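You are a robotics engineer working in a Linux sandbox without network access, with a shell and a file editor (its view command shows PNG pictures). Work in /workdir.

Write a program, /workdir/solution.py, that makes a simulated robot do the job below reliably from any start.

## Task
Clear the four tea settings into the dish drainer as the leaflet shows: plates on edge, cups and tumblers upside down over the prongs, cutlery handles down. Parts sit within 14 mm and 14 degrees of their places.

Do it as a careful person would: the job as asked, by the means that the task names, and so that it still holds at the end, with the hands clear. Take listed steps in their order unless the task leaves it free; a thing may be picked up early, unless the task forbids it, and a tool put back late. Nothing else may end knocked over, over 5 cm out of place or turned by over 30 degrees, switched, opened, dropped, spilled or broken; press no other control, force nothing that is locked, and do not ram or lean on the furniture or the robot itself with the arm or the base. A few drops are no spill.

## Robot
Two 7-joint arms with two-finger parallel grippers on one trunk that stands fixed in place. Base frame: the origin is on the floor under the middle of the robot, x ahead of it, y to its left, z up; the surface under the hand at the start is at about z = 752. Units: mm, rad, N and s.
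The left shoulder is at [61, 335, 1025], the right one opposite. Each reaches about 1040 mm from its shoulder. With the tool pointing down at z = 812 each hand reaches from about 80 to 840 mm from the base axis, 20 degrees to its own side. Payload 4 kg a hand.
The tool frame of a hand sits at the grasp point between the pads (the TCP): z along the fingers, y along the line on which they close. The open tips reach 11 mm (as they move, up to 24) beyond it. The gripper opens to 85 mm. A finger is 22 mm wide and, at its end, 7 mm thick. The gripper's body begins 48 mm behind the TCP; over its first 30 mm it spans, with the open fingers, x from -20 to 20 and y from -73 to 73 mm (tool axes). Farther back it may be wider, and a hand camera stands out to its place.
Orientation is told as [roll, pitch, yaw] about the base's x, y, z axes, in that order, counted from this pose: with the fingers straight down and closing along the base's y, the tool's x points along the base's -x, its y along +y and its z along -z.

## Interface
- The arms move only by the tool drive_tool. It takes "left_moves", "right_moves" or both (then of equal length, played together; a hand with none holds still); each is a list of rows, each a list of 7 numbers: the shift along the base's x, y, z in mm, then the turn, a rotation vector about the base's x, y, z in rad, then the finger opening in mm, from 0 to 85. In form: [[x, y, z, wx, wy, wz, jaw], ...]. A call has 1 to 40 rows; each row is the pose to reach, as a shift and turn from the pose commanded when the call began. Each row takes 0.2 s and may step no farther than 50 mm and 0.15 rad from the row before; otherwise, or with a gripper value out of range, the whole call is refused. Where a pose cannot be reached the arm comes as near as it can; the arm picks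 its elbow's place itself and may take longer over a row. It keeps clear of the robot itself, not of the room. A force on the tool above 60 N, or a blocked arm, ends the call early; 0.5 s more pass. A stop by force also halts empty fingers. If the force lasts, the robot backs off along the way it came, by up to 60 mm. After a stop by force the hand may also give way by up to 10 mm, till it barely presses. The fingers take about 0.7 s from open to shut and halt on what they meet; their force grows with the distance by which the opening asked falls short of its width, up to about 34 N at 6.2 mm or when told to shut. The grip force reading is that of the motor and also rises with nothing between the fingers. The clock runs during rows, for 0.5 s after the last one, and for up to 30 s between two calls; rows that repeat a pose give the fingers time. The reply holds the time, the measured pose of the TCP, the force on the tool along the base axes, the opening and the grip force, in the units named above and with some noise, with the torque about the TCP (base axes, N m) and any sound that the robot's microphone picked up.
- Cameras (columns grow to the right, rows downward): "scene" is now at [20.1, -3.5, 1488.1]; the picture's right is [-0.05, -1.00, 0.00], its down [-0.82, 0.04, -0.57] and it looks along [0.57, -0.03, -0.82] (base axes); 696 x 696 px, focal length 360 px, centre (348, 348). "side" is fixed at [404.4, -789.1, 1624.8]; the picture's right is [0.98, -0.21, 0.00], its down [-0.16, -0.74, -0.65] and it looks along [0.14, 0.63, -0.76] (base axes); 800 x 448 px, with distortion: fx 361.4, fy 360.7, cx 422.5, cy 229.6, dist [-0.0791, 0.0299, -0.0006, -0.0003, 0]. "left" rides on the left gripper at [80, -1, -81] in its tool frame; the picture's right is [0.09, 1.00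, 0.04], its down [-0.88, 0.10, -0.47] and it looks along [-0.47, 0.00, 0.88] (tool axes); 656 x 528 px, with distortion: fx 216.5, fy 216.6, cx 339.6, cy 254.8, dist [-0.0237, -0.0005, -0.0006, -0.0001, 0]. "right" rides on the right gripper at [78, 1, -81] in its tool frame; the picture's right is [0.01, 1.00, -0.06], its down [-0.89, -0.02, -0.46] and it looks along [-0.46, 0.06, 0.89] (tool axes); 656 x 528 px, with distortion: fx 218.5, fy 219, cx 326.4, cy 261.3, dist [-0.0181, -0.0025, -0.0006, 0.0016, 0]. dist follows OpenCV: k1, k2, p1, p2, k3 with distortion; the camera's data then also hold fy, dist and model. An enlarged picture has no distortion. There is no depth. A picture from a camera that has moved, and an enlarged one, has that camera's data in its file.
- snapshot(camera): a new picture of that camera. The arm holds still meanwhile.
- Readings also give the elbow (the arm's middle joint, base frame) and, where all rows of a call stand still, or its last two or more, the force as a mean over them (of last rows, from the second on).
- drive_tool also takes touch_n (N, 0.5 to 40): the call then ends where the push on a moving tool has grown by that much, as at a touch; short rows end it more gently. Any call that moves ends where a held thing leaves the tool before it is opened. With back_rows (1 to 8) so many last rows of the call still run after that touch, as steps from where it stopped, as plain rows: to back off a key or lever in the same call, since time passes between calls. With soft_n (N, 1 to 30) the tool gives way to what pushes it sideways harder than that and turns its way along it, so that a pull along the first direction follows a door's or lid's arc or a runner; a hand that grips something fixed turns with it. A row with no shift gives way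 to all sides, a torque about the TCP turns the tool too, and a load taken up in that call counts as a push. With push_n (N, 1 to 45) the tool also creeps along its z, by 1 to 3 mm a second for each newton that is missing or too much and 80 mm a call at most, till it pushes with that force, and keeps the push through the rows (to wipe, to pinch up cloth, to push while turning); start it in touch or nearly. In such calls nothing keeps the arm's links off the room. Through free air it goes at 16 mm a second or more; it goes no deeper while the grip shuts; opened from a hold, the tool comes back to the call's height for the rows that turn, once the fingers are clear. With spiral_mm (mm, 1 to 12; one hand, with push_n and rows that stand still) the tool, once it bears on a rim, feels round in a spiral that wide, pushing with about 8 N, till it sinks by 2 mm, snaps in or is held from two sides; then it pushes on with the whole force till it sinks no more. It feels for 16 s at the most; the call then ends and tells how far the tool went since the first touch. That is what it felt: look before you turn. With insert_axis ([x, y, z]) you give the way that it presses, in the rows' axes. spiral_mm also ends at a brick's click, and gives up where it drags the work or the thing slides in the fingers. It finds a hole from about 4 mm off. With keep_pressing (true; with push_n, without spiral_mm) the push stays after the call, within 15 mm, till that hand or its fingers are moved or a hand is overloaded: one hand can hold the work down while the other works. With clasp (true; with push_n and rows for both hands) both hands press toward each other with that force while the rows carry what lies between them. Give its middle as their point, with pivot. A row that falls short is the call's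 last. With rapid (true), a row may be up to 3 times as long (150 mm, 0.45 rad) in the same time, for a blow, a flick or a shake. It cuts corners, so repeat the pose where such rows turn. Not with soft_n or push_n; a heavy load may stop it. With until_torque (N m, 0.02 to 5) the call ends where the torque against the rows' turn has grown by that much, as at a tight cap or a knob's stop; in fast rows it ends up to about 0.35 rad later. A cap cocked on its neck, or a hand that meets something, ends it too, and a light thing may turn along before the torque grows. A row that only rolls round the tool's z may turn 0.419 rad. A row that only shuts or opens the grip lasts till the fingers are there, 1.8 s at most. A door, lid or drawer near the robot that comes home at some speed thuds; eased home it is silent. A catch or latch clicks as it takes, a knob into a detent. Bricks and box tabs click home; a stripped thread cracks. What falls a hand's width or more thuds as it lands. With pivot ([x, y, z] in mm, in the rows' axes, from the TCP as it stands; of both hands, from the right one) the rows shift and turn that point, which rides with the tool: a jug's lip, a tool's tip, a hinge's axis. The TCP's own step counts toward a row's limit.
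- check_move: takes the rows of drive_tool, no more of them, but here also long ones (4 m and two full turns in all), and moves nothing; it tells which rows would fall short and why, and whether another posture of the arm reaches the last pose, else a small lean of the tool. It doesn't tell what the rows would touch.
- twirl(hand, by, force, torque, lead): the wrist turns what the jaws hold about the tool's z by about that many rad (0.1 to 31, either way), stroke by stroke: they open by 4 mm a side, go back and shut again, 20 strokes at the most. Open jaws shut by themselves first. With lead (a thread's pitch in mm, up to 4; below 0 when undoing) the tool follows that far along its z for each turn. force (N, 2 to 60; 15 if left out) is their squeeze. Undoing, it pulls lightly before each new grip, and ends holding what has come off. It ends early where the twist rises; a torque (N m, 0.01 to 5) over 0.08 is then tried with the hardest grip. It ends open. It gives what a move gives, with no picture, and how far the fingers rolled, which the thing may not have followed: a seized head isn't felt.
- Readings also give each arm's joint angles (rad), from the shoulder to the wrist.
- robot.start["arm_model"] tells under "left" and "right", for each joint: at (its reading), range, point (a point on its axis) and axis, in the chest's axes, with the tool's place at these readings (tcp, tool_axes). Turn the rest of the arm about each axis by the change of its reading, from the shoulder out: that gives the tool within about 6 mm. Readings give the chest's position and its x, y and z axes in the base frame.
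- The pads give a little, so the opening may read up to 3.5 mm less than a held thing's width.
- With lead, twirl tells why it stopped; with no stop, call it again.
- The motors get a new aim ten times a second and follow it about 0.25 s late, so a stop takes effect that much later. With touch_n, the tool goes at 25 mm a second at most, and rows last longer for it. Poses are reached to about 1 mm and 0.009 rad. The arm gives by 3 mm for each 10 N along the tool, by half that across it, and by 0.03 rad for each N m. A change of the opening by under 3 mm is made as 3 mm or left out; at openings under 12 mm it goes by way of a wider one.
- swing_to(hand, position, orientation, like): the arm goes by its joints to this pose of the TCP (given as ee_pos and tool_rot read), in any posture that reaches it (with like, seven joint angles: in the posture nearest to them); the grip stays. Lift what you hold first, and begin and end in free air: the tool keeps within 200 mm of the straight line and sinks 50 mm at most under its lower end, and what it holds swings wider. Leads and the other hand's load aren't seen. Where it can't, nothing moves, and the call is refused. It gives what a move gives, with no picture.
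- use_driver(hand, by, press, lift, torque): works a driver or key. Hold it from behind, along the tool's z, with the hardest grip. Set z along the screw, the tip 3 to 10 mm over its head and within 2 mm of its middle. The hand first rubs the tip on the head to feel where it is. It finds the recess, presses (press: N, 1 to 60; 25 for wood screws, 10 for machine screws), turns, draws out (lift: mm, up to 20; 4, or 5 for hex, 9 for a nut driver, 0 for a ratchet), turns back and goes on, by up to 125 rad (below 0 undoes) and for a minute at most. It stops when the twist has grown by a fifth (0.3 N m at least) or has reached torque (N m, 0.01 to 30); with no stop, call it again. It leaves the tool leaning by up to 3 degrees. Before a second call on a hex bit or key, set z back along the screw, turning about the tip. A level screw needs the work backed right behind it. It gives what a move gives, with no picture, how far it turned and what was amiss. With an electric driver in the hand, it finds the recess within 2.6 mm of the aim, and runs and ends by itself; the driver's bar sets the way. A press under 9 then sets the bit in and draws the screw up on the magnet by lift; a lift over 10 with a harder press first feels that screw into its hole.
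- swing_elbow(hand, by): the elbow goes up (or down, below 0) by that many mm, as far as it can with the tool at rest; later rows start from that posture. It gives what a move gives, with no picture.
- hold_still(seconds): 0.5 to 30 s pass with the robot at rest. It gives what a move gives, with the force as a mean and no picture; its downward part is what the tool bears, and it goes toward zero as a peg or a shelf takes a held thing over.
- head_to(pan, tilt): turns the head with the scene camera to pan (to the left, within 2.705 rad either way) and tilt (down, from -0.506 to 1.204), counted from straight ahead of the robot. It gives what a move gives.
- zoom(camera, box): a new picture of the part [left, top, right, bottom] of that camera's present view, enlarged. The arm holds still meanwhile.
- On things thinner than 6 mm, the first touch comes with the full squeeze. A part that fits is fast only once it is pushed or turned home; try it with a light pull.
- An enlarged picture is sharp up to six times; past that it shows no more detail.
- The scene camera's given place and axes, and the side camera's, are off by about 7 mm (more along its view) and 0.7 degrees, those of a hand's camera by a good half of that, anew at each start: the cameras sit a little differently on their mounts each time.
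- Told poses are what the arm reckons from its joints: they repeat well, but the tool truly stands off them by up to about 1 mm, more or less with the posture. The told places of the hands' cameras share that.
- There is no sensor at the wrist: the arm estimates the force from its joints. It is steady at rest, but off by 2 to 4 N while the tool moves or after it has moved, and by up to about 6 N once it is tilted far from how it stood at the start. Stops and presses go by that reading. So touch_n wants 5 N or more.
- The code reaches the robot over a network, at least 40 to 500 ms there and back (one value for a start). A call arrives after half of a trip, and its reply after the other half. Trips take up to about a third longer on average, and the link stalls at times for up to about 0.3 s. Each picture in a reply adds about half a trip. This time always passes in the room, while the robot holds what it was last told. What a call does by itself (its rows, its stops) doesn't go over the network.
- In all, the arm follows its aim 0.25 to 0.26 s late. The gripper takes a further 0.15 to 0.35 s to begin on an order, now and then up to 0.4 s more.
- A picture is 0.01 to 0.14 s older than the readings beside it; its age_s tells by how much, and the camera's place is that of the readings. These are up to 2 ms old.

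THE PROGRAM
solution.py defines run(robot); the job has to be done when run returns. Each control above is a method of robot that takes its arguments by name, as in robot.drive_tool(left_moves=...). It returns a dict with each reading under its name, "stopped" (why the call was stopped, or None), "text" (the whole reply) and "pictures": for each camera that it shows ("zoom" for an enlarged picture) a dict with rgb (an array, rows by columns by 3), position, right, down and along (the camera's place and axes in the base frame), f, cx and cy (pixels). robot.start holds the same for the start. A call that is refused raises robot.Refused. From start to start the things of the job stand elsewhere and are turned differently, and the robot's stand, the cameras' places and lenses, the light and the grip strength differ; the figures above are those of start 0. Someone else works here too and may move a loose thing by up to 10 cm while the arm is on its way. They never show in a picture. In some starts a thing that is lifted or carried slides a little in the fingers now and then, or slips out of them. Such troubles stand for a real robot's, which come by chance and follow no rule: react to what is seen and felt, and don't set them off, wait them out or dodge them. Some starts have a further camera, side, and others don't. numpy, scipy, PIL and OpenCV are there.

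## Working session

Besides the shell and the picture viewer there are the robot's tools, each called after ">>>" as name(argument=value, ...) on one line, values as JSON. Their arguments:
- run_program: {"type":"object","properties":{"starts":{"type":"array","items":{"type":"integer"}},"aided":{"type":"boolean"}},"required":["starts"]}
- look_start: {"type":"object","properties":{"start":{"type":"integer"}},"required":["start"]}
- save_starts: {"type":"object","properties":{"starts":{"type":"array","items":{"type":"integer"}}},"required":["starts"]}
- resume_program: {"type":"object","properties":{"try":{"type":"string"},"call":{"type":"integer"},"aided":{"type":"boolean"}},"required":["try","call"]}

Start 0 reads:
clock: 0.0
left_ee_pos: [449.4, 99.4, 1053.8]
left_tool_rot: [0.0, 0.0, 0.0]
left_force: [0.0, 0.0, 0.0]
left_moment: [0.0, 0.0, 0.0]
left_opening: 85.3
left_gripper_force: 0.1
left_joint angles: [0.253, 0.38, -0.419, 1.395, 0.155, 1.398, 2.47]
left_elbow: [211.0, 296.9, 1416.1]
right_ee_pos: [399.3, -228.9, 1101.1]
right_tool_rot: [0.0, -0.002, -0.002]
right_force: [0.0, 0.0, 0.0]
right_moment: [0.0, 0.0, 0.0]
right_opening: 85.3
right_gripper_force: 0.1
right_joint angles: [2.281, -0.471, 1.464, 1.607, 0.468, 1.585, 2.32]
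right_elbow: [189.0, -463.0, 1403.0]
chest position: [0.0, 0.1, 1024.9]
chest axes: [[1.0, 0.0, 0.0], [0.0, 1.0, 0.0], [0.0, 0.0, 1.0]]
head pan, tilt: [-0.045, 0.969]
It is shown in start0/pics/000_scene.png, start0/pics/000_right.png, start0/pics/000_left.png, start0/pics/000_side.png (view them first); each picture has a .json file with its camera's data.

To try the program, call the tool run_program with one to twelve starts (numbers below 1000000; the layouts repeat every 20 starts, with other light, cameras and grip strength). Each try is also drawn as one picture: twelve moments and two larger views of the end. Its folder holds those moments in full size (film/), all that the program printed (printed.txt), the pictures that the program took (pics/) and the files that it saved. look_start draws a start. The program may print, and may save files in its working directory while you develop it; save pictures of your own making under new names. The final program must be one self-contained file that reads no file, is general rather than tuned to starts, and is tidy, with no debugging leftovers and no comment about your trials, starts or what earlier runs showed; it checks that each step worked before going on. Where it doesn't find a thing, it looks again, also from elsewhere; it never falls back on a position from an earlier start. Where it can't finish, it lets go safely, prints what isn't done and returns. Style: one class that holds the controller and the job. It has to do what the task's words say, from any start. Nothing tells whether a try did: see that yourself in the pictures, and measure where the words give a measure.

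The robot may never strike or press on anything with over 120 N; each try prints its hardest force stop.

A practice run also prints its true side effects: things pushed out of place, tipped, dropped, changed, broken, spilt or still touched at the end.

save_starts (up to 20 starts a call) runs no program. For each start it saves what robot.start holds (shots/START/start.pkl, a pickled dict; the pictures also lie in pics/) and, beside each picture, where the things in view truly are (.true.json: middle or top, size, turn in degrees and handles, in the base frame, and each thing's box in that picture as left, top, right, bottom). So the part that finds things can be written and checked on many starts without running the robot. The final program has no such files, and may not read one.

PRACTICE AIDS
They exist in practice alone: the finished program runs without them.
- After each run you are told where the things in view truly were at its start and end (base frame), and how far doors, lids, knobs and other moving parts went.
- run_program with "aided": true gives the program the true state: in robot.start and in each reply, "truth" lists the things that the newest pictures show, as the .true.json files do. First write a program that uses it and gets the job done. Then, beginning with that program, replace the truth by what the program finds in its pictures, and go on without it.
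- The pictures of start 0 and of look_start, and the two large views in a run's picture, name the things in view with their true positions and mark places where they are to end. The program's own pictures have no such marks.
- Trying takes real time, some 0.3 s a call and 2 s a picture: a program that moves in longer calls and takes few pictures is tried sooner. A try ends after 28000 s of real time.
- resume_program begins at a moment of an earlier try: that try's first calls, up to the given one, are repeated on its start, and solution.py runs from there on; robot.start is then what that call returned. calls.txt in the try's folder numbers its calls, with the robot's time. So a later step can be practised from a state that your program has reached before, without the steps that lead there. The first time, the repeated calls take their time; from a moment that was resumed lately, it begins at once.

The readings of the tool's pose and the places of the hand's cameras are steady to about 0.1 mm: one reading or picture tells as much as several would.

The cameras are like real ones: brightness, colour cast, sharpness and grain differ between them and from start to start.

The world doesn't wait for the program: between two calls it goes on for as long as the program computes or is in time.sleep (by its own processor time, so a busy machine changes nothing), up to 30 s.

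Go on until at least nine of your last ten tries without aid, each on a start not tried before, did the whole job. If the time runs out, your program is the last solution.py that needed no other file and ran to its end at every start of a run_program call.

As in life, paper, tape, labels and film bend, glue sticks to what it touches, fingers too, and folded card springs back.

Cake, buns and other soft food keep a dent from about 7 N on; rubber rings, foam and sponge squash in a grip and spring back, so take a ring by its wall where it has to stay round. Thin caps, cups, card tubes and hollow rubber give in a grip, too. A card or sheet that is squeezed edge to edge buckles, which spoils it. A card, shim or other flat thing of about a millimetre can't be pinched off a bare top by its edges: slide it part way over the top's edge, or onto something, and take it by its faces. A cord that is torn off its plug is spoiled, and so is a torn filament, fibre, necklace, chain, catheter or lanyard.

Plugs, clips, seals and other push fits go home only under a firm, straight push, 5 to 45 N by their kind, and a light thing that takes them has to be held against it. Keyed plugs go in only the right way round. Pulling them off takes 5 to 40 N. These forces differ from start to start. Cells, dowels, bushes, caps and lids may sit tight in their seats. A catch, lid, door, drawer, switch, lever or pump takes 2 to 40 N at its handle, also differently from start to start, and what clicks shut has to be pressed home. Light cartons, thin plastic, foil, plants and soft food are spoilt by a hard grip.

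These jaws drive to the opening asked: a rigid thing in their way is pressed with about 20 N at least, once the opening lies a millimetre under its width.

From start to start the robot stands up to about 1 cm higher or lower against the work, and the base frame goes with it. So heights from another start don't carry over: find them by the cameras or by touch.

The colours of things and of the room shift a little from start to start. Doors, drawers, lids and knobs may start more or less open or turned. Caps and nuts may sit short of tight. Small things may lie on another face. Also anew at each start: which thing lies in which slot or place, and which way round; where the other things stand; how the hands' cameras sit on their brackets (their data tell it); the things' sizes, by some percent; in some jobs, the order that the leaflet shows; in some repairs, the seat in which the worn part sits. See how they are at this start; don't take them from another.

```bash
cd /workdir && ls -laR . | head -50 && for f in start0/pics/*.json; do echo $f; cat $f; echo; done; nproc; free -g; python3 -c "import cv2, numpy, scipy; print(cv2.__version__, numpy.__version__, scipy.__version__)"; pip list 2>/dev/null
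```

```text
.:
total 16
drwxr-xr-x  4 agent agent 4096 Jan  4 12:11 .
drwxr-xr-x 22 root  root  4096 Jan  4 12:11 ..
drwxr-xr-x  2 agent agent 4096 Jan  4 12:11 pics
drwxr-xr-x  3 agent agent 4096 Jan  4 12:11 start0

./pics:
total 8
drwxr-xr-x 2 agent agent 4096 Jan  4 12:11 .
drwxr-xr-x 4 agent agent 4096 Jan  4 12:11 ..

./start0:
total 12
drwxr-xr-x 3 agent agent 4096 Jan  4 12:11 .
drwxr-xr-x 4 agent agent 4096 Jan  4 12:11 ..
drwxr-xr-x 2 agent agent 4096 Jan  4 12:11 pics

./start0/pics:
total 2268
drwxr-xr-x 2 agent agent   4096 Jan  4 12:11 .
drwxr-xr-x 3 agent agent   4096 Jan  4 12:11 ..
-rw-r--r-- 1 agent agent    277 Jan  1  1970 000_left.json
-rw-r--r-- 1 agent agent 572461 Jan  1  1970 000_left.png
-rw-r--r-- 1 agent agent    277 Jan  1  1970 000_right.json
-rw-r--r-- 1 agent agent 506886 Jan  1  1970 000_right.png
-rw-r--r-- 1 agent agent    194 Jan  1  1970 000_scene.json
-rw-r--r-- 1 agent agent 687041 Jan  1  1970 000_scene.png
-rw-r--r-- 1 agent agent    275 Jan  1  1970 000_side.json
-rw-r--r-- 1 agent agent 525288 Jan  1  1970 000_side.png
start0/pics/000_left.json
{"position": [369.8, 100.1, 1133.6], "right": [-0.0858, 0.9954, -0.0422], "down": [0.8793, 0.0956, 0.4666], "along": [0.4685, 0.003, -0.8835], "f": 216.5, "cx": 339.6, "cy": 254.8, "fy": 216.6, "dist": [-0.0237, -0.0005, -0.0006, -0.0001, 0], "model": "radial", "age_s": 0.053}
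start0/pics/000_right.json
{"position": [320.2, -228.6, 1181.4], "right": [-0.0075, 0.9981, 0.0606], "down": [0.888, -0.0213, 0.4594], "along": [0.4599, 0.0572, -0.8862], "f": 218.5, "cx": 326.4, "cy": 261.3, "fy": 219.0, "dist": [-0.0181, -0.0025, -0.0006, 0.0016, 0], "model": "radial", "age_s": 0.048}
start0/pics/000_scene.json
{"position": [20.1, -3.5, 1488.1], "right": [-0.0454, -0.999, 0.0], "down": [-0.8234, 0.0374, -0.5662], "along": [0.5656, -0.0257, -0.8243], "f": 360.3, "cx": 348.0, "cy": 348.0, "age_s": 0.023}
start0/pics/000_side.json
{"position": [404.4, -789.1, 1624.8], "right": [0.9772, -0.2124, 0.0], "down": [-0.1615, -0.743, -0.6496], "along": [0.138, 0.6347, -0.7603], "f": 361.4, "cx": 422.5, "cy": 229.6, "fy": 360.7, "dist": [-0.0791, 0.0299, -0.0006, -0.0003, 0], "model": "radial", "age_s": 0.068}
2
               total        used        free      shared  buff/cache   available
Mem:               3           0           3           0           0           3
Swap:              0           0           0
4.12.0 2.3.5 1.16.1
```

View /workdir/start0/pics/000_scene.png

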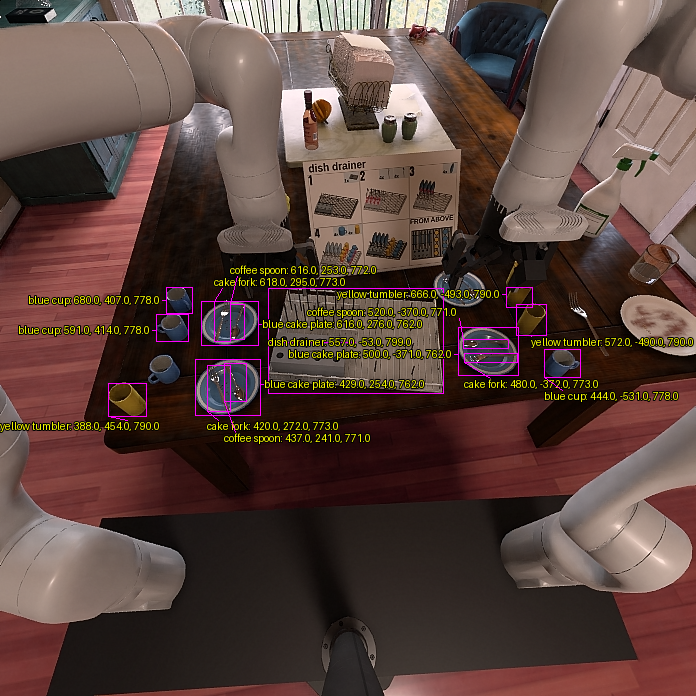

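View /workdir/start0/pics/000_right.png

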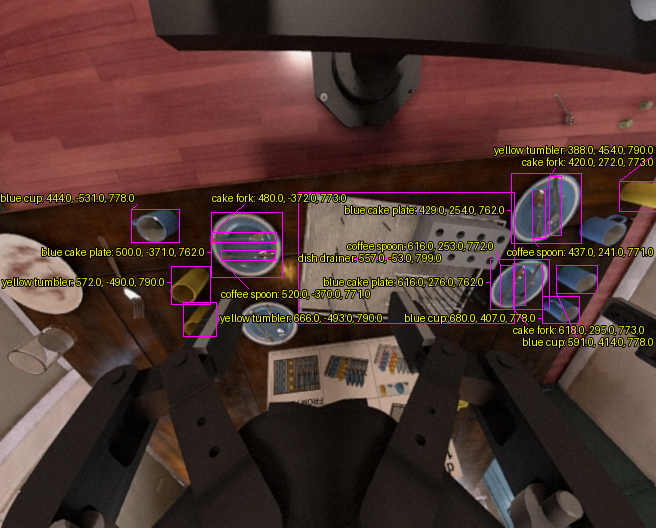

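View /workdir/start0/pics/000_left.png

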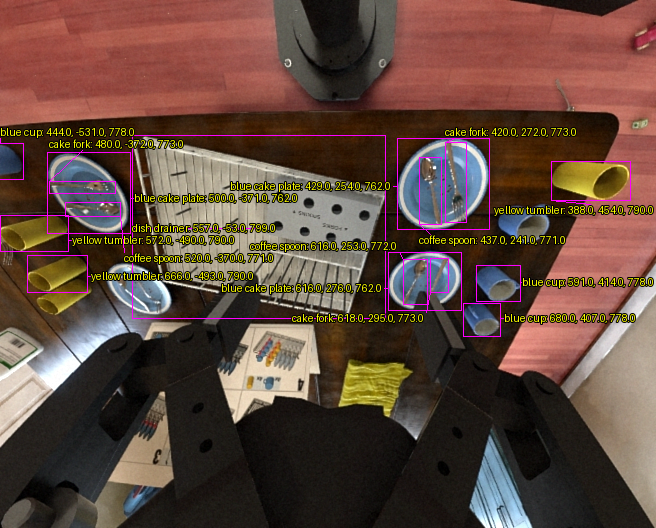

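View /workdir/start0/pics/000_side.png

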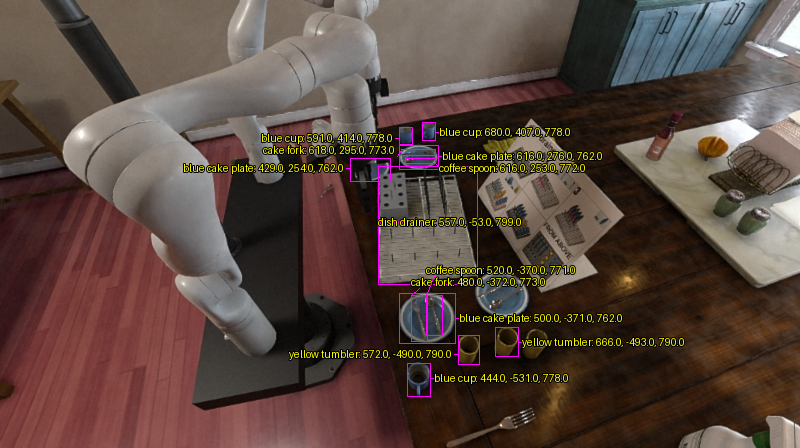

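>>> save_starts(starts=[0,1,2,3,4,5,6,7,8,9])

```text
shots/0: start.pkl, pics/000_scene.true.json, pics/000_right.true.json, pics/000_left.true.json, pics/000_side.true.json
shots/1: start.pkl, pics/000_scene.true.json, pics/000_right.true.json, pics/000_left.true.json, pics/000_side.true.json
shots/2: start.pkl, pics/000_scene.true.json, pics/000_right.true.json, pics/000_left.true.json, pics/000_side.true.json
shots/3: start.pkl, pics/000_scene.true.json, pics/000_right.true.json, pics/000_left.true.json, pics/000_side.true.json
shots/4: start.pkl, pics/000_scene.true.json, pics/000_right.true.json, pics/000_left.true.json, pics/000_side.true.json
shots/5: start.pkl, pics/000_scene.true.json, pics/000_right.true.json, pics/000_left.true.json, pics/000_side.true.json
shots/6: start.pkl, pics/000_scene.true.json, pics/000_right.true.json, pics/000_left.true.json, pics/000_side.true.json
shots/7: start.pkl, pics/000_scene.true.json, pics/000_right.true.json, pics/000_left.true.json, pics/000_side.true.json
shots/8: start.pkl, pics/000_scene.true.json, pics/000_right.true.json, pics/000_left.true.json, pics/000_side.true.json
shots/9: start.pkl, pics/000_scene.true.json, pics/000_right.true.json, pics/000_left.true.json, pics/000_side.true.json
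```

```bash
cd /workdir && cat > solution.py <<'EOF'
import numpy as np, pickle
from PIL import Image
def run(robot):
    s = robot.start
    print({k:(v if k not in('pictures',) else list(v)) for k,v in s.items()})
    r = robot.zoom(camera="scene", box=[295,140,470,280])
    print({k:(v if k not in('pictures','truth') else 0) for k,v in r.items()})
    print({k:(v if k!='rgb' else v.shape) for k,v in r['pictures']['zoom'].items()})
    for b in ([300,160,365,225],[355,160,420,225],[405,155,470,220],[305,215,370,280],[355,212,420,277],[400,205,465,270],[260,260,450,410],[260,280,360,400]):
        r = robot.zoom(camera="scene", box=b)
    r = robot.zoom(camera="left", box=[130,120,400,330])
    r = robot.zoom(camera="left", box=[390,130,500,240])
EOF
```

```text
(no output)
```

>>> run_program(starts=[0], aided=true)

```text
start 0: the program ran to its end; ended at 5 s after 11 calls; force stops 0; side effects: none; picture: runs/002_start0/film.png
truly, at the start (base frame, mm): dish drainer middle [557.0, -53.0, 799.0], turned -97.0 degrees; blue cake plate middle [429.0, 254.0, 762.0], turned -62.0 degrees; cake fork middle [420.0, 272.0, 773.0], turned 28.0 degrees; coffee spoon middle [437.0, 241.0, 771.0], turned -152.0 degrees; blue cup middle [680.0, 407.0, 778.0], turned -129.0 degrees; yellow tumbler middle [666.0, -493.0, 790.0], turned 95.0 degrees; blue cake plate middle [616.0, 276.0, 762.0], turned -94.0 degrees; cake fork middle [618.0, 295.0, 773.0], turned -4.0 degrees; coffee spoon middle [616.0, 253.0, 772.0], turned 176.0 degrees; blue cup middle [591.0, 414.0, 778.0], turned 96.0 degrees; yellow tumbler middle [572.0, -490.0, 790.0], turned 59.0 degrees; blue cake plate middle [500.0, -371.0, 762.0], turned 3.0 degrees; cake fork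 middle [480.0, -372.0, 773.0], turned 93.0 degrees; coffee spoon middle [520.0, -370.0, 771.0], turned 93.0 degrees; blue cup middle [444.0, -531.0, 778.0], turned -103.0 degrees; yellow tumbler middle [388.0, 454.0, 790.0], turned -93.0 degrees
truly, at the end (base frame, mm): dish drainer middle [557.0, -53.0, 799.0], turned -97.0 degrees; blue cake plate middle [429.0, 254.0, 762.0], turned -62.0 degrees; cake fork middle [420.0, 272.0, 773.0], turned 28.0 degrees; coffee spoon middle [437.0, 241.0, 771.0], turned -152.0 degrees; blue cup middle [680.0, 407.0, 778.0], turned -129.0 degrees; yellow tumbler middle [666.0, -493.0, 790.0], turned 95.0 degrees; blue cake plate middle [616.0, 276.0, 762.0], turned -94.0 degrees; cake fork middle [618.0, 295.0, 773.0], turned -4.0 degrees; coffee spoon middle [616.0, 253.0, 772.0], turned 176.0 degrees; blue cup middle [591.0, 414.0, 778.0], turned 96.0 degrees; yellow tumbler middle [572.0, -490.0, 790.0], turned 59.0 degrees; blue cake plate middle [500.0, -371.0, 762.0], turned 3.0 degrees; cake fork middle [480.0, -372.0, 773.0], turned 93.0 degrees; coffee spoon middle [520.0, -370.0, 771.0], turned 93.0 degrees; blue cup middle [444.0, -531.0, 778.0], turned -103.0 degrees; yellow tumbler middle [388.0, 454.0, 790.0], turned -93.0 degrees
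.0, 771.0]]}, {'name': 'coffee spoon', 'centre': [520.0, -370.0, 771.0], 'size': [115.0, 24.0, 12.0], 'yaw': 93.0, 'tilt': 2, 'foot_top_z': [764.0, 779.0], 'handles': [[521.0, -386.0, 771.0]]}, {'name': 'blue cup', 'centre': [444.0, -531.0, 778.0], 'size': [69.0, 49.0, 52.0], 'yaw': -103.0, 'tilt': 0, 'foot_top_z': [752.0, 804.0]}, {'name': 'yellow tumbler', 'centre': [388.0, 454.0, 790.0], 'size': [46.0, 45.0, 74.0], 'yaw': -93.0, 'tilt': 0, 'foot_top_z': [752.0, 827.0]}], 'pictures': ['scene', 'right', 'left', 'side'], 'arm_model': {'left': {'at': [0.25255, 0.38101, -0.41905, 1.39434, 0.15516, 1.39818, 2.47016], 'range': [[-3.05433, 3.05433], [-2.19911, 2.19911], [-3.05433, 3.05433], [0.03491, 2.53073], [-3.05433, 3.05433], [-2.04204, 2.04204], [-3.05433, 3.05433]], 'point': [[60.0, 330.0, -128.4], [61.3, 335.2, 0.0], [138.7, 321.8, 195.3], [210.7, 297.2, 391.5], [367.7, 164.5, 356.8], [449.3, 99.5, 338.6], [449.3, 99.4, 171.2]], 'axis': [[0.0, 0.0, -1.0], [0.2498, 0.9683, 0.0], [0.3601, -0.0929, 0.9283], [0.5939, 0.7902, -0.1513], [0.7715, -0.6127, -0.1714], [0.622, 0.783, 0.0009], [0.0007, 0.0006, -1.0]], 'slides': [False, False, False, False, False, False, False], 'tcp': [449.4, 99.5, 29.1], 'tool_axes': [[-1.0, -0.0001, -0.0007], [-0.0001, 1.0, 0.0006], [0.0007, 0.0006, -1.0]]}, 'right': {'at': [2.28045, -0.47054, 1.46451, 1.6071, 0.46827, 1.58511, 2.31972], 'range': [[-3.05433, 3.05433], [-2.19911, 2.19911], [-3.05433, 3.05433], [0.03491, 2.53073], [-3.05433, 3.05433], [-2.04204, 2.04204], [-3.05433, 3.05433]], 'point': [[60.0, -330.0, -128.4], [64.1, -326.5, 0.0], [131.1, -394.7, 187.5], [189.0, -463.2, 377.9], [326.9, -306.9, 384.1], [398.9, -229.2, 385.7], [399.0, -229.0, 218.3]], 'axis': [[0.0, 0.0, 1.0], [-0.7586, -0.6516, 0.0], [-0.2954, 0.3439, -0.8913], [-0.658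, 0.6032, 0.4508], [-0.6815, -0.7317, -0.0158], [-0.7317, 0.6816, -0.0006], [-0.0015, -0.0007, 1.0]], 'slides': [False, False, False, False, False, False, False], 'tcp': [399.3, -228.9, 76.2], 'tool_axes': [[-1.0, 0.0011, -0.0015], [0.0011, 1.0, 0.0007], [0.0015, 0.0007, -1.0]]}}}
{'stopped': None, 'text': '3.98 times; it has an f, cx and cy of its own', '3.98 times; it has an f, cx and cy of its own': '', 'truth': 0, 'pictures': 0}
{'position': array([  20.1,   -3.5, 1488.1]), 'right': array([-0.0454, -0.999 ,  0.    ]), 'down': array([-0.8234,  0.0374, -0.5662]), 'along': array([ 0.5656, -0.0257, -0.8243]), 'f': 1433.0, 'cx': 210.8, 'cy': 896.8, 'age_s': 0.049, 'rgb': (696, 696, 3)}
```

```bash
cd /workdir && ls -R runs/002_start0 | head -60; cat runs/002_start0/calls.txt; head -c 6000 runs/002_start0/printed.txt; echo; cat shots/0/pics/000_scene.true.json
```

```text
runs/002_start0:
calls.txt
film
film.png
pics
printed.txt
solution.py

runs/002_start0/film:
00_0s.png
01_0s.png
02_0s.png
03_0s.png
04_0s.png
05_0s.png
06_5s.png
07_5s.png
08_5s.png
09_5s.png
10_5s.png
11_5s.png

runs/002_start0/pics:
000_left.json
000_left.png
000_right.json
000_right.png
000_scene.json
000_scene.png
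000_side.json
000_side.png
001_zoom.json
001_zoom.png
002_zoom.json
002_zoom.png
003_zoom.json
003_zoom.png
004_zoom.json
004_zoom.png
005_zoom.json
005_zoom.png
006_zoom.json
006_zoom.png
007_zoom.json
007_zoom.png
008_zoom.json
008_zoom.png
009_zoom.json
009_zoom.png
010_zoom.json
010_zoom.png
011_zoom.json
011_zoom.png
1 0.2 s zoom
2 0.6 s zoom
3 1.0 s zoom
4 1.4 s zoom
5 1.8 s zoom
6 2.2 s zoom
7 2.7 s zoom
8 3.1 s zoom
9 3.5 s zoom
10 3.9 s zoom
11 4.3 s zoom
{'stopped': None, 'text': 'clock: 0.0\nleft_ee_pos: [449.4, 99.4, 1053.8]\nleft_tool_rot: [0.0, 0.0, 0.0]\nleft_force: [0.0, 0.0, 0.0]\nleft_moment: [0.0, 0.0, 0.0]\nleft_opening: 85.3\nleft_gripper_force: 0.1\nleft_joint angles: [0.253, 0.38, -0.419, 1.395, 0.155, 1.398, 2.47]\nleft_elbow: [211.0, 296.9, 1416.1]\nright_ee_pos: [399.3, -228.9, 1101.1]\nright_tool_rot: [0.0, -0.002, -0.002]\nright_force: [0.0, 0.0, 0.0]\nright_moment: [0.0, 0.0, 0.0]\nright_opening: 85.3\nright_gripper_force: 0.1\nright_joint angles: [2.281, -0.471, 1.464, 1.607, 0.468, 1.585, 2.32]\nright_elbow: [189.0, -463.0, 1403.0]\nchest position: [0.0, 0.1, 1024.9]\nchest axes: [[1.0, 0.0, 0.0], [0.0, 1.0, 0.0], [0.0, 0.0, 1.0]]\nhead pan, tilt: [-0.045, 0.969]', 'clock': 0.0, 'left_ee_pos': [449.4, 99.4, 1053.8], 'left_tool_rot': [0.0, 0.0, 0.0], 'left_force': [0.0, 0.0, 0.0], 'left_moment': [0.0, 0.0, 0.0], 'left_opening': 85.3, 'left_gripper_force': 0.1, 'left_joint angles': [0.253, 0.38, -0.419, 1.395, 0.155, 1.398, 2.47], 'left_elbow': [211.0, 296.9, 1416.1], 'right_ee_pos': [399.3, -228.9, 1101.1], 'right_tool_rot': [0.0, -0.002, -0.002], 'right_force': [0.0, 0.0, 0.0], 'right_moment': [0.0, 0.0, 0.0], 'right_opening': 85.3, 'right_gripper_force': 0.1, 'right_joint angles': [2.281, -0.471, 1.464, 1.607, 0.468, 1.585, 2.32], 'right_elbow':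 [189.0, -463.0, 1403.0], 'chest position': [0.0, 0.1, 1024.9], 'chest axes': [[1.0, 0.0, 0.0], [0.0, 1.0, 0.0], [0.0, 0.0, 1.0]], 'head pan, tilt': [-0.045, 0.969], 'truth': [{'name': 'dish drainer', 'centre': [557.0, -53.0, 799.0], 'size': [408.0, 278.0, 93.0], 'yaw': -97.0, 'tilt': 0, 'foot_top_z': [752.0, 845.0]}, {'name': 'blue cake plate', 'centre': [429.0, 254.0, 762.0], 'size': [145.0, 145.0, 18.0], 'yaw': -62.0, 'tilt': 0, 'foot_top_z': [752.0, 771.0]}, {'name': 'cake fork', 'centre': [420.0, 272.0, 773.0], 'size': [130.0, 17.0, 14.0], 'yaw': 28.0, 'tilt': 9, 'foot_top_z': [761.0, 785.0], 'handles': [[404.0, 264.0, 771.0]]}, {'name': 'coffee spoon', 'centre': [437.0, 241.0, 771.0], 'size': [115.0, 24.0, 12.0], 'yaw': -152.0, 'tilt': 2, 'foot_top_z': [763.0, 779.0], 'handles': [[452.0, 248.0, 771.0]]}, {'name': 'blue cup', 'centre': [680.0, 407.0, 778.0], 'size': [69.0, 49.0, 52.0], 'yaw': -129.0, 'tilt': 0, 'foot_top_z': [752.0, 804.0]}, {'name': 'yellow tumbler', 'centre': [666.0, -493.0, 790.0], 'size': [46.0, 45.0, 74.0], 'yaw': 95.0, 'tilt': 0, 'foot_top_z': [752.0, 827.0]}, {'name': 'blue cake plate', 'centre': [616.0, 276.0, 762.0], 'size': [145.0, 145.0, 18.0], 'yaw': -94.0, 'tilt': 0, 'foot_top_z': [752.0, 771.0]}, {'name': 'cake fork', 'centre': [618.0, 295.0, 773.0], 'size': [130.0, 17.0, 14.0], 'yaw': -4.0, 'tilt': 9, 'foot_top_z': [761.0, 785.0], 'handles': [[600.0, 297.0, 771.0]]}, {'name': 'coffee spoon', 'centre': [616.0, 253.0, 772.0], 'size': [115.0, 24.0, 12.0], 'yaw': 176.0, 'tilt': 5, 'foot_top_z': [763.0, 780.0], 'handles': [[632.0, 252.0, 772.0]]}, {'name': 'blue cup', 'centre': [591.0, 414.0, 778.0], 'size': [69.0, 49.0, 52.0], 'yaw': 96.0, 'tilt': 0, 'foot_top_z': [752.0, 804.0]}, {'name': 'yellow tumbler', 'centre': [572.0, -490.0, 790.0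], 'size': [46.0, 45.0, 74.0], 'yaw': 59.0, 'tilt': 0, 'foot_top_z': [752.0, 827.0]}, {'name': 'blue cake plate', 'centre': [500.0, -371.0, 762.0], 'size': [145.0, 145.0, 18.0], 'yaw': 3.0, 'tilt': 0, 'foot_top_z': [752.0, 771.0]}, {'name': 'cake fork', 'centre': [480.0, -372.0, 773.0], 'size': [130.0, 17.0, 14.0], 'yaw': 93.0, 'tilt': 9, 'foot_top_z': [762.0, 785.0], 'handles': [[481.0, -390.0, 771.0]]}, {'name': 'coffee spoon', 'centre': [520.0, -370.0, 771.0], 'size': [115.0, 24.0, 12.0], 'yaw': 93.0, 'tilt': 2, 'foot_top_z': [764.0, 779.0], 'handles': [[521.0, -386.0, 771.0]]}, {'name': 'blue cup', 'centre': [444.0, -531.0, 778.0], 'size': [69.0, 49.0, 52.0], 'yaw': -103.0, 'tilt': 0, 'foot_top_z': [752.0, 804.0]}, {'name': 'yellow tumbler', 'centre': [388.0, 454.0, 790.0], 'size': [46.0, 45.0, 74.0], 'yaw': -93.0, 'tilt': 0, 'foot_top_z': [752.0, 827.0]}], 'pictures': ['scene', 'right', 'left', 'side'], 'arm_model': {'left': {'at': [0.25255, 0.38101, -0.41905, 1.39434, 0.15516, 1.39818, 2.47016], 'range': [[-3.05433, 3.05433], [-2.19911, 2.19911], [-3.05433, 3.05433], [0.03491, 2.53073], [-3.05433, 3.05433], [-2.04204, 2.04204], [-3.05433, 3.05433]], 'point': [[60.0, 330.0, -128.4], [61.3, 335.2, 0.0], [138.7, 321.8, 195.3], [210.7, 297.2, 391.5], [367.7, 164.5, 356.8], [449.3, 99.5, 338.6], [449.3, 99.4, 171.2]], 'axis': [[0.0, 0.0, -1.0], [0.2498, 0.9683, 0.0], [0.3601, -0.0929, 0.9283], [0.5939, 0.7902, -0.1513], [0.7715, -0.6127, -0.1714], [0.622, 0.783, 0.0009], [0.0007, 0.0006, -1.0]], 'slides': [False, False, False, False, False, False, False], 'tcp': [449.4, 99.5, 29.1], 'tool_axes': [[-1.0, -0.0001, -0.0007], [-0.0001, 1.0, 0.0006], [0.0007, 0.0006, -1.0]]}, 'right': {'at': [2.28045, -0.47054, 1.46451, 1.6071, 0.46827, 1.58511, 2.31972], 'range': [[-3.05433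, 3.05433], [-2.19911, 2.19911], [-3.05433, 3.05433], [0.03491, 2.53073], [-3.05433, 3.05433], [-2.04204, 2.04204], [-3.05433, 3.05433]], 'point': [[60.0, -330.0, -128.4], [64.1, -326.5, 0.0], [131.1, -394.7, 187.5], [189.0, -463.2, 377.9], [326.9, -306.9, 384.1], [398.9, -229.2, 385.7], [399.0, -229.0, 218.3]], 'axis': [[0.0, 0.0, 1.0], [-0.7586, -0.6516, 0.0], [-0.2954, 0.3439, -0.8913], [-0.658, 0.6032, 0.4508], [-0.6815, -0.7317, -0.0158], [-0.7317, 0.6816, -0.0006], [-0.0015, -0.0007, 1.0]], 'slides': [False, False, False, False, False, False, False], 'tcp': [399.3, -228.9, 76.2], 'tool_axes': [[-1.0, 0.0011, -0.0015], [0.0011, 1.0, 0.0007], [0.0015, 0.0007, -1.0]]}}}
{'stopped': None, 'text': '3.98 times; it has an f, cx and cy of its own', '3.98 times; it has an f, cx and cy of its own': '', 'truth': 0, 'pictures': 0}
{'position': array([  20.1,   -3.5, 1488.1]), 'right': array([-0.0454, -0.999 ,  0.    ]), 'down': array([-0.8234,  0.0374, -0.5662]), 'along': array([ 0.5656, -0.0257, -0.8243]), 'f': 1433.0, 'cx': 210.8, 'cy': 896.8, 'age
{"time_s": 0.0, "things": [{"name": "dish drainer", "centre": [557.0, -53.0, 799.0], "size": [408.0, 278.0, 93.0], "yaw": -97.0, "tilt": 0, "foot_top_z": [752.0, 845.0], "box": [268, 288, 443, 393]}, {"name": "blue cake plate", "centre": [429.0, 254.0, 762.0], "size": [145.0, 145.0, 18.0], "yaw": -62.0, "tilt": 0, "foot_top_z": [752.0, 771.0], "box": [195, 359, 260, 415]}, {"name": "cake fork", "centre": [420.0, 272.0, 773.0], "size": [130.0, 17.0, 14.0], "yaw": 28.0, "tilt": 9, "foot_top_z": [761.0, 785.0], "handles": [[404.0, 264.0, 771.0]], "box": [207, 365, 230, 411]}, {"name": "coffee spoon", "centre": [437.0, 241.0, 771.0], "size": [115.0, 24.0, 12.0], "yaw": -152.0, "tilt": 2, "foot_top_z": [763.0, 779.0], "handles": [[452.0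, 248.0, 771.0]], "box": [224, 363, 246, 401]}, {"name": "blue cup", "centre": [680.0, 407.0, 778.0], "size": [69.0, 49.0, 52.0], "yaw": -129.0, "tilt": 0, "foot_top_z": [752.0, 804.0], "box": [166, 287, 192, 313]}, {"name": "yellow tumbler", "centre": [666.0, -493.0, 790.0], "size": [46.0, 45.0, 74.0], "yaw": 95.0, "tilt": 0, "foot_top_z": [752.0, 827.0], "box": [506, 287, 532, 307]}, {"name": "blue cake plate", "centre": [616.0, 276.0, 762.0], "size": [145.0, 145.0, 18.0], "yaw": -94.0, "tilt": 0, "foot_top_z": [752.0, 771.0], "box": [201, 301, 258, 345]}, {"name": "cake fork", "centre": [618.0, 295.0, 773.0], "size": [130.0, 17.0, 14.0], "yaw": -4.0, "tilt": 9, "foot_top_z": [761.0, 785.0], "handles": [[600.0, 297.0, 771.0]], "box": [214, 301, 230, 341]}, {"name": "coffee spoon", "centre": [616.0, 253.0, 772.0], "size": [115.0, 24.0, 12.0], "yaw": 176.0, "tilt": 5, "foot_top_z": [763.0, 780.0], "handles": [[632.0, 252.0, 772.0]], "box": [230, 304, 244, 339]}, {"name": "blue cup", "centre": [591.0, 414.0, 778.0], "size": [69.0, 49.0, 52.0], "yaw": 96.0, "tilt": 0, "foot_top_z": [752.0, 804.0], "box": [156, 314, 188, 341]}, {"name": "yellow tumbler", "centre": [572.0, -490.0, 790.0], "size": [46.0, 45.0, 74.0], "yaw": 59.0, "tilt": 0, "foot_top_z": [752.0, 827.0], "box": [516, 304, 546, 335]}, {"name": "blue cake plate", "centre": [500.0, -371.0, 762.0], "size": [145.0, 145.0, 18.0], "yaw": 3.0, "tilt": 0, "foot_top_z": [752.0, 771.0], "box": [458, 327, 518, 375]}, {"name": "cake fork", "centre": [480.0, -372.0, 773.0], "size": [130.0, 17.0, 14.0], "yaw": 93.0, "tilt": 9, "foot_top_z": [762.0, 785.0], "handles": [[481.0, -390.0, 771.0]], "box": [464, 353, 517, 362]}, {"name": "coffee spoon", "centre": [520.0, -370.0, 771.0], "size": [115.0, 24.0, 12.0], "yaw": 93.0, "tilt":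 2, "foot_top_z": [764.0, 779.0], "handles": [[521.0, -386.0, 771.0]], "box": [463, 339, 508, 348]}, {"name": "blue cup", "centre": [444.0, -531.0, 778.0], "size": [69.0, 49.0, 52.0], "yaw": -103.0, "tilt": 0, "foot_top_z": [752.0, 804.0], "box": [544, 349, 580, 377]}, {"name": "yellow tumbler", "centre": [388.0, 454.0, 790.0], "size": [46.0, 45.0, 74.0], "yaw": -93.0, "tilt": 0, "foot_top_z": [752.0, 827.0], "box": [108, 383, 146, 416]}]}
```

View /workdir/runs/002_start0/pics/001_zoom.png

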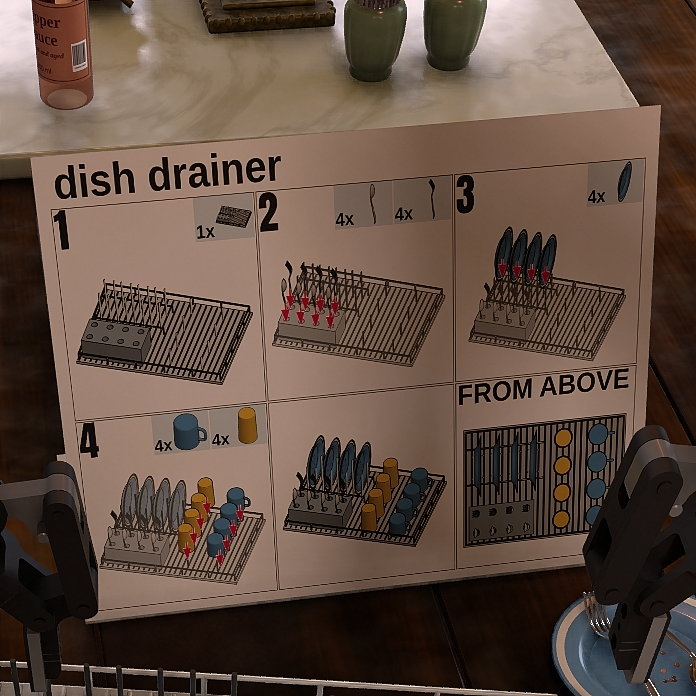

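```bash
cd /workdir && mkdir -p dev && cat > dev/mont.py <<'EOF'
import sys
from PIL import Image
def mont(files, out, cols=3, w=None):
    ims=[Image.open(f).convert('RGB') for f in files]
    if w: ims=[i.resize((w,int(i.height*w/i.width)),Image.LANCZOS) for i in ims]
    W=max(i.width for i in ims);H=max(i.height for i in ims)
    rows=(len(ims)+cols-1)//cols
    M=Image.new('RGB',(W*cols,H*rows))
    for k,i in enumerate(ims): M.paste(i,((k%cols)*W,(k//cols)*H))
    M.save(out)
if __name__=='__main__':
    out=sys.argv[1];cols=int(sys.argv[2]);w=int(sys.argv[3])
    mont(sys.argv[4:],out,cols,w or None)
EOF
python3 dev/mont.py dev/m.png 3 600 runs/002_start0/pics/00[2-7]_zoom.png
```

```text
(no output)
```

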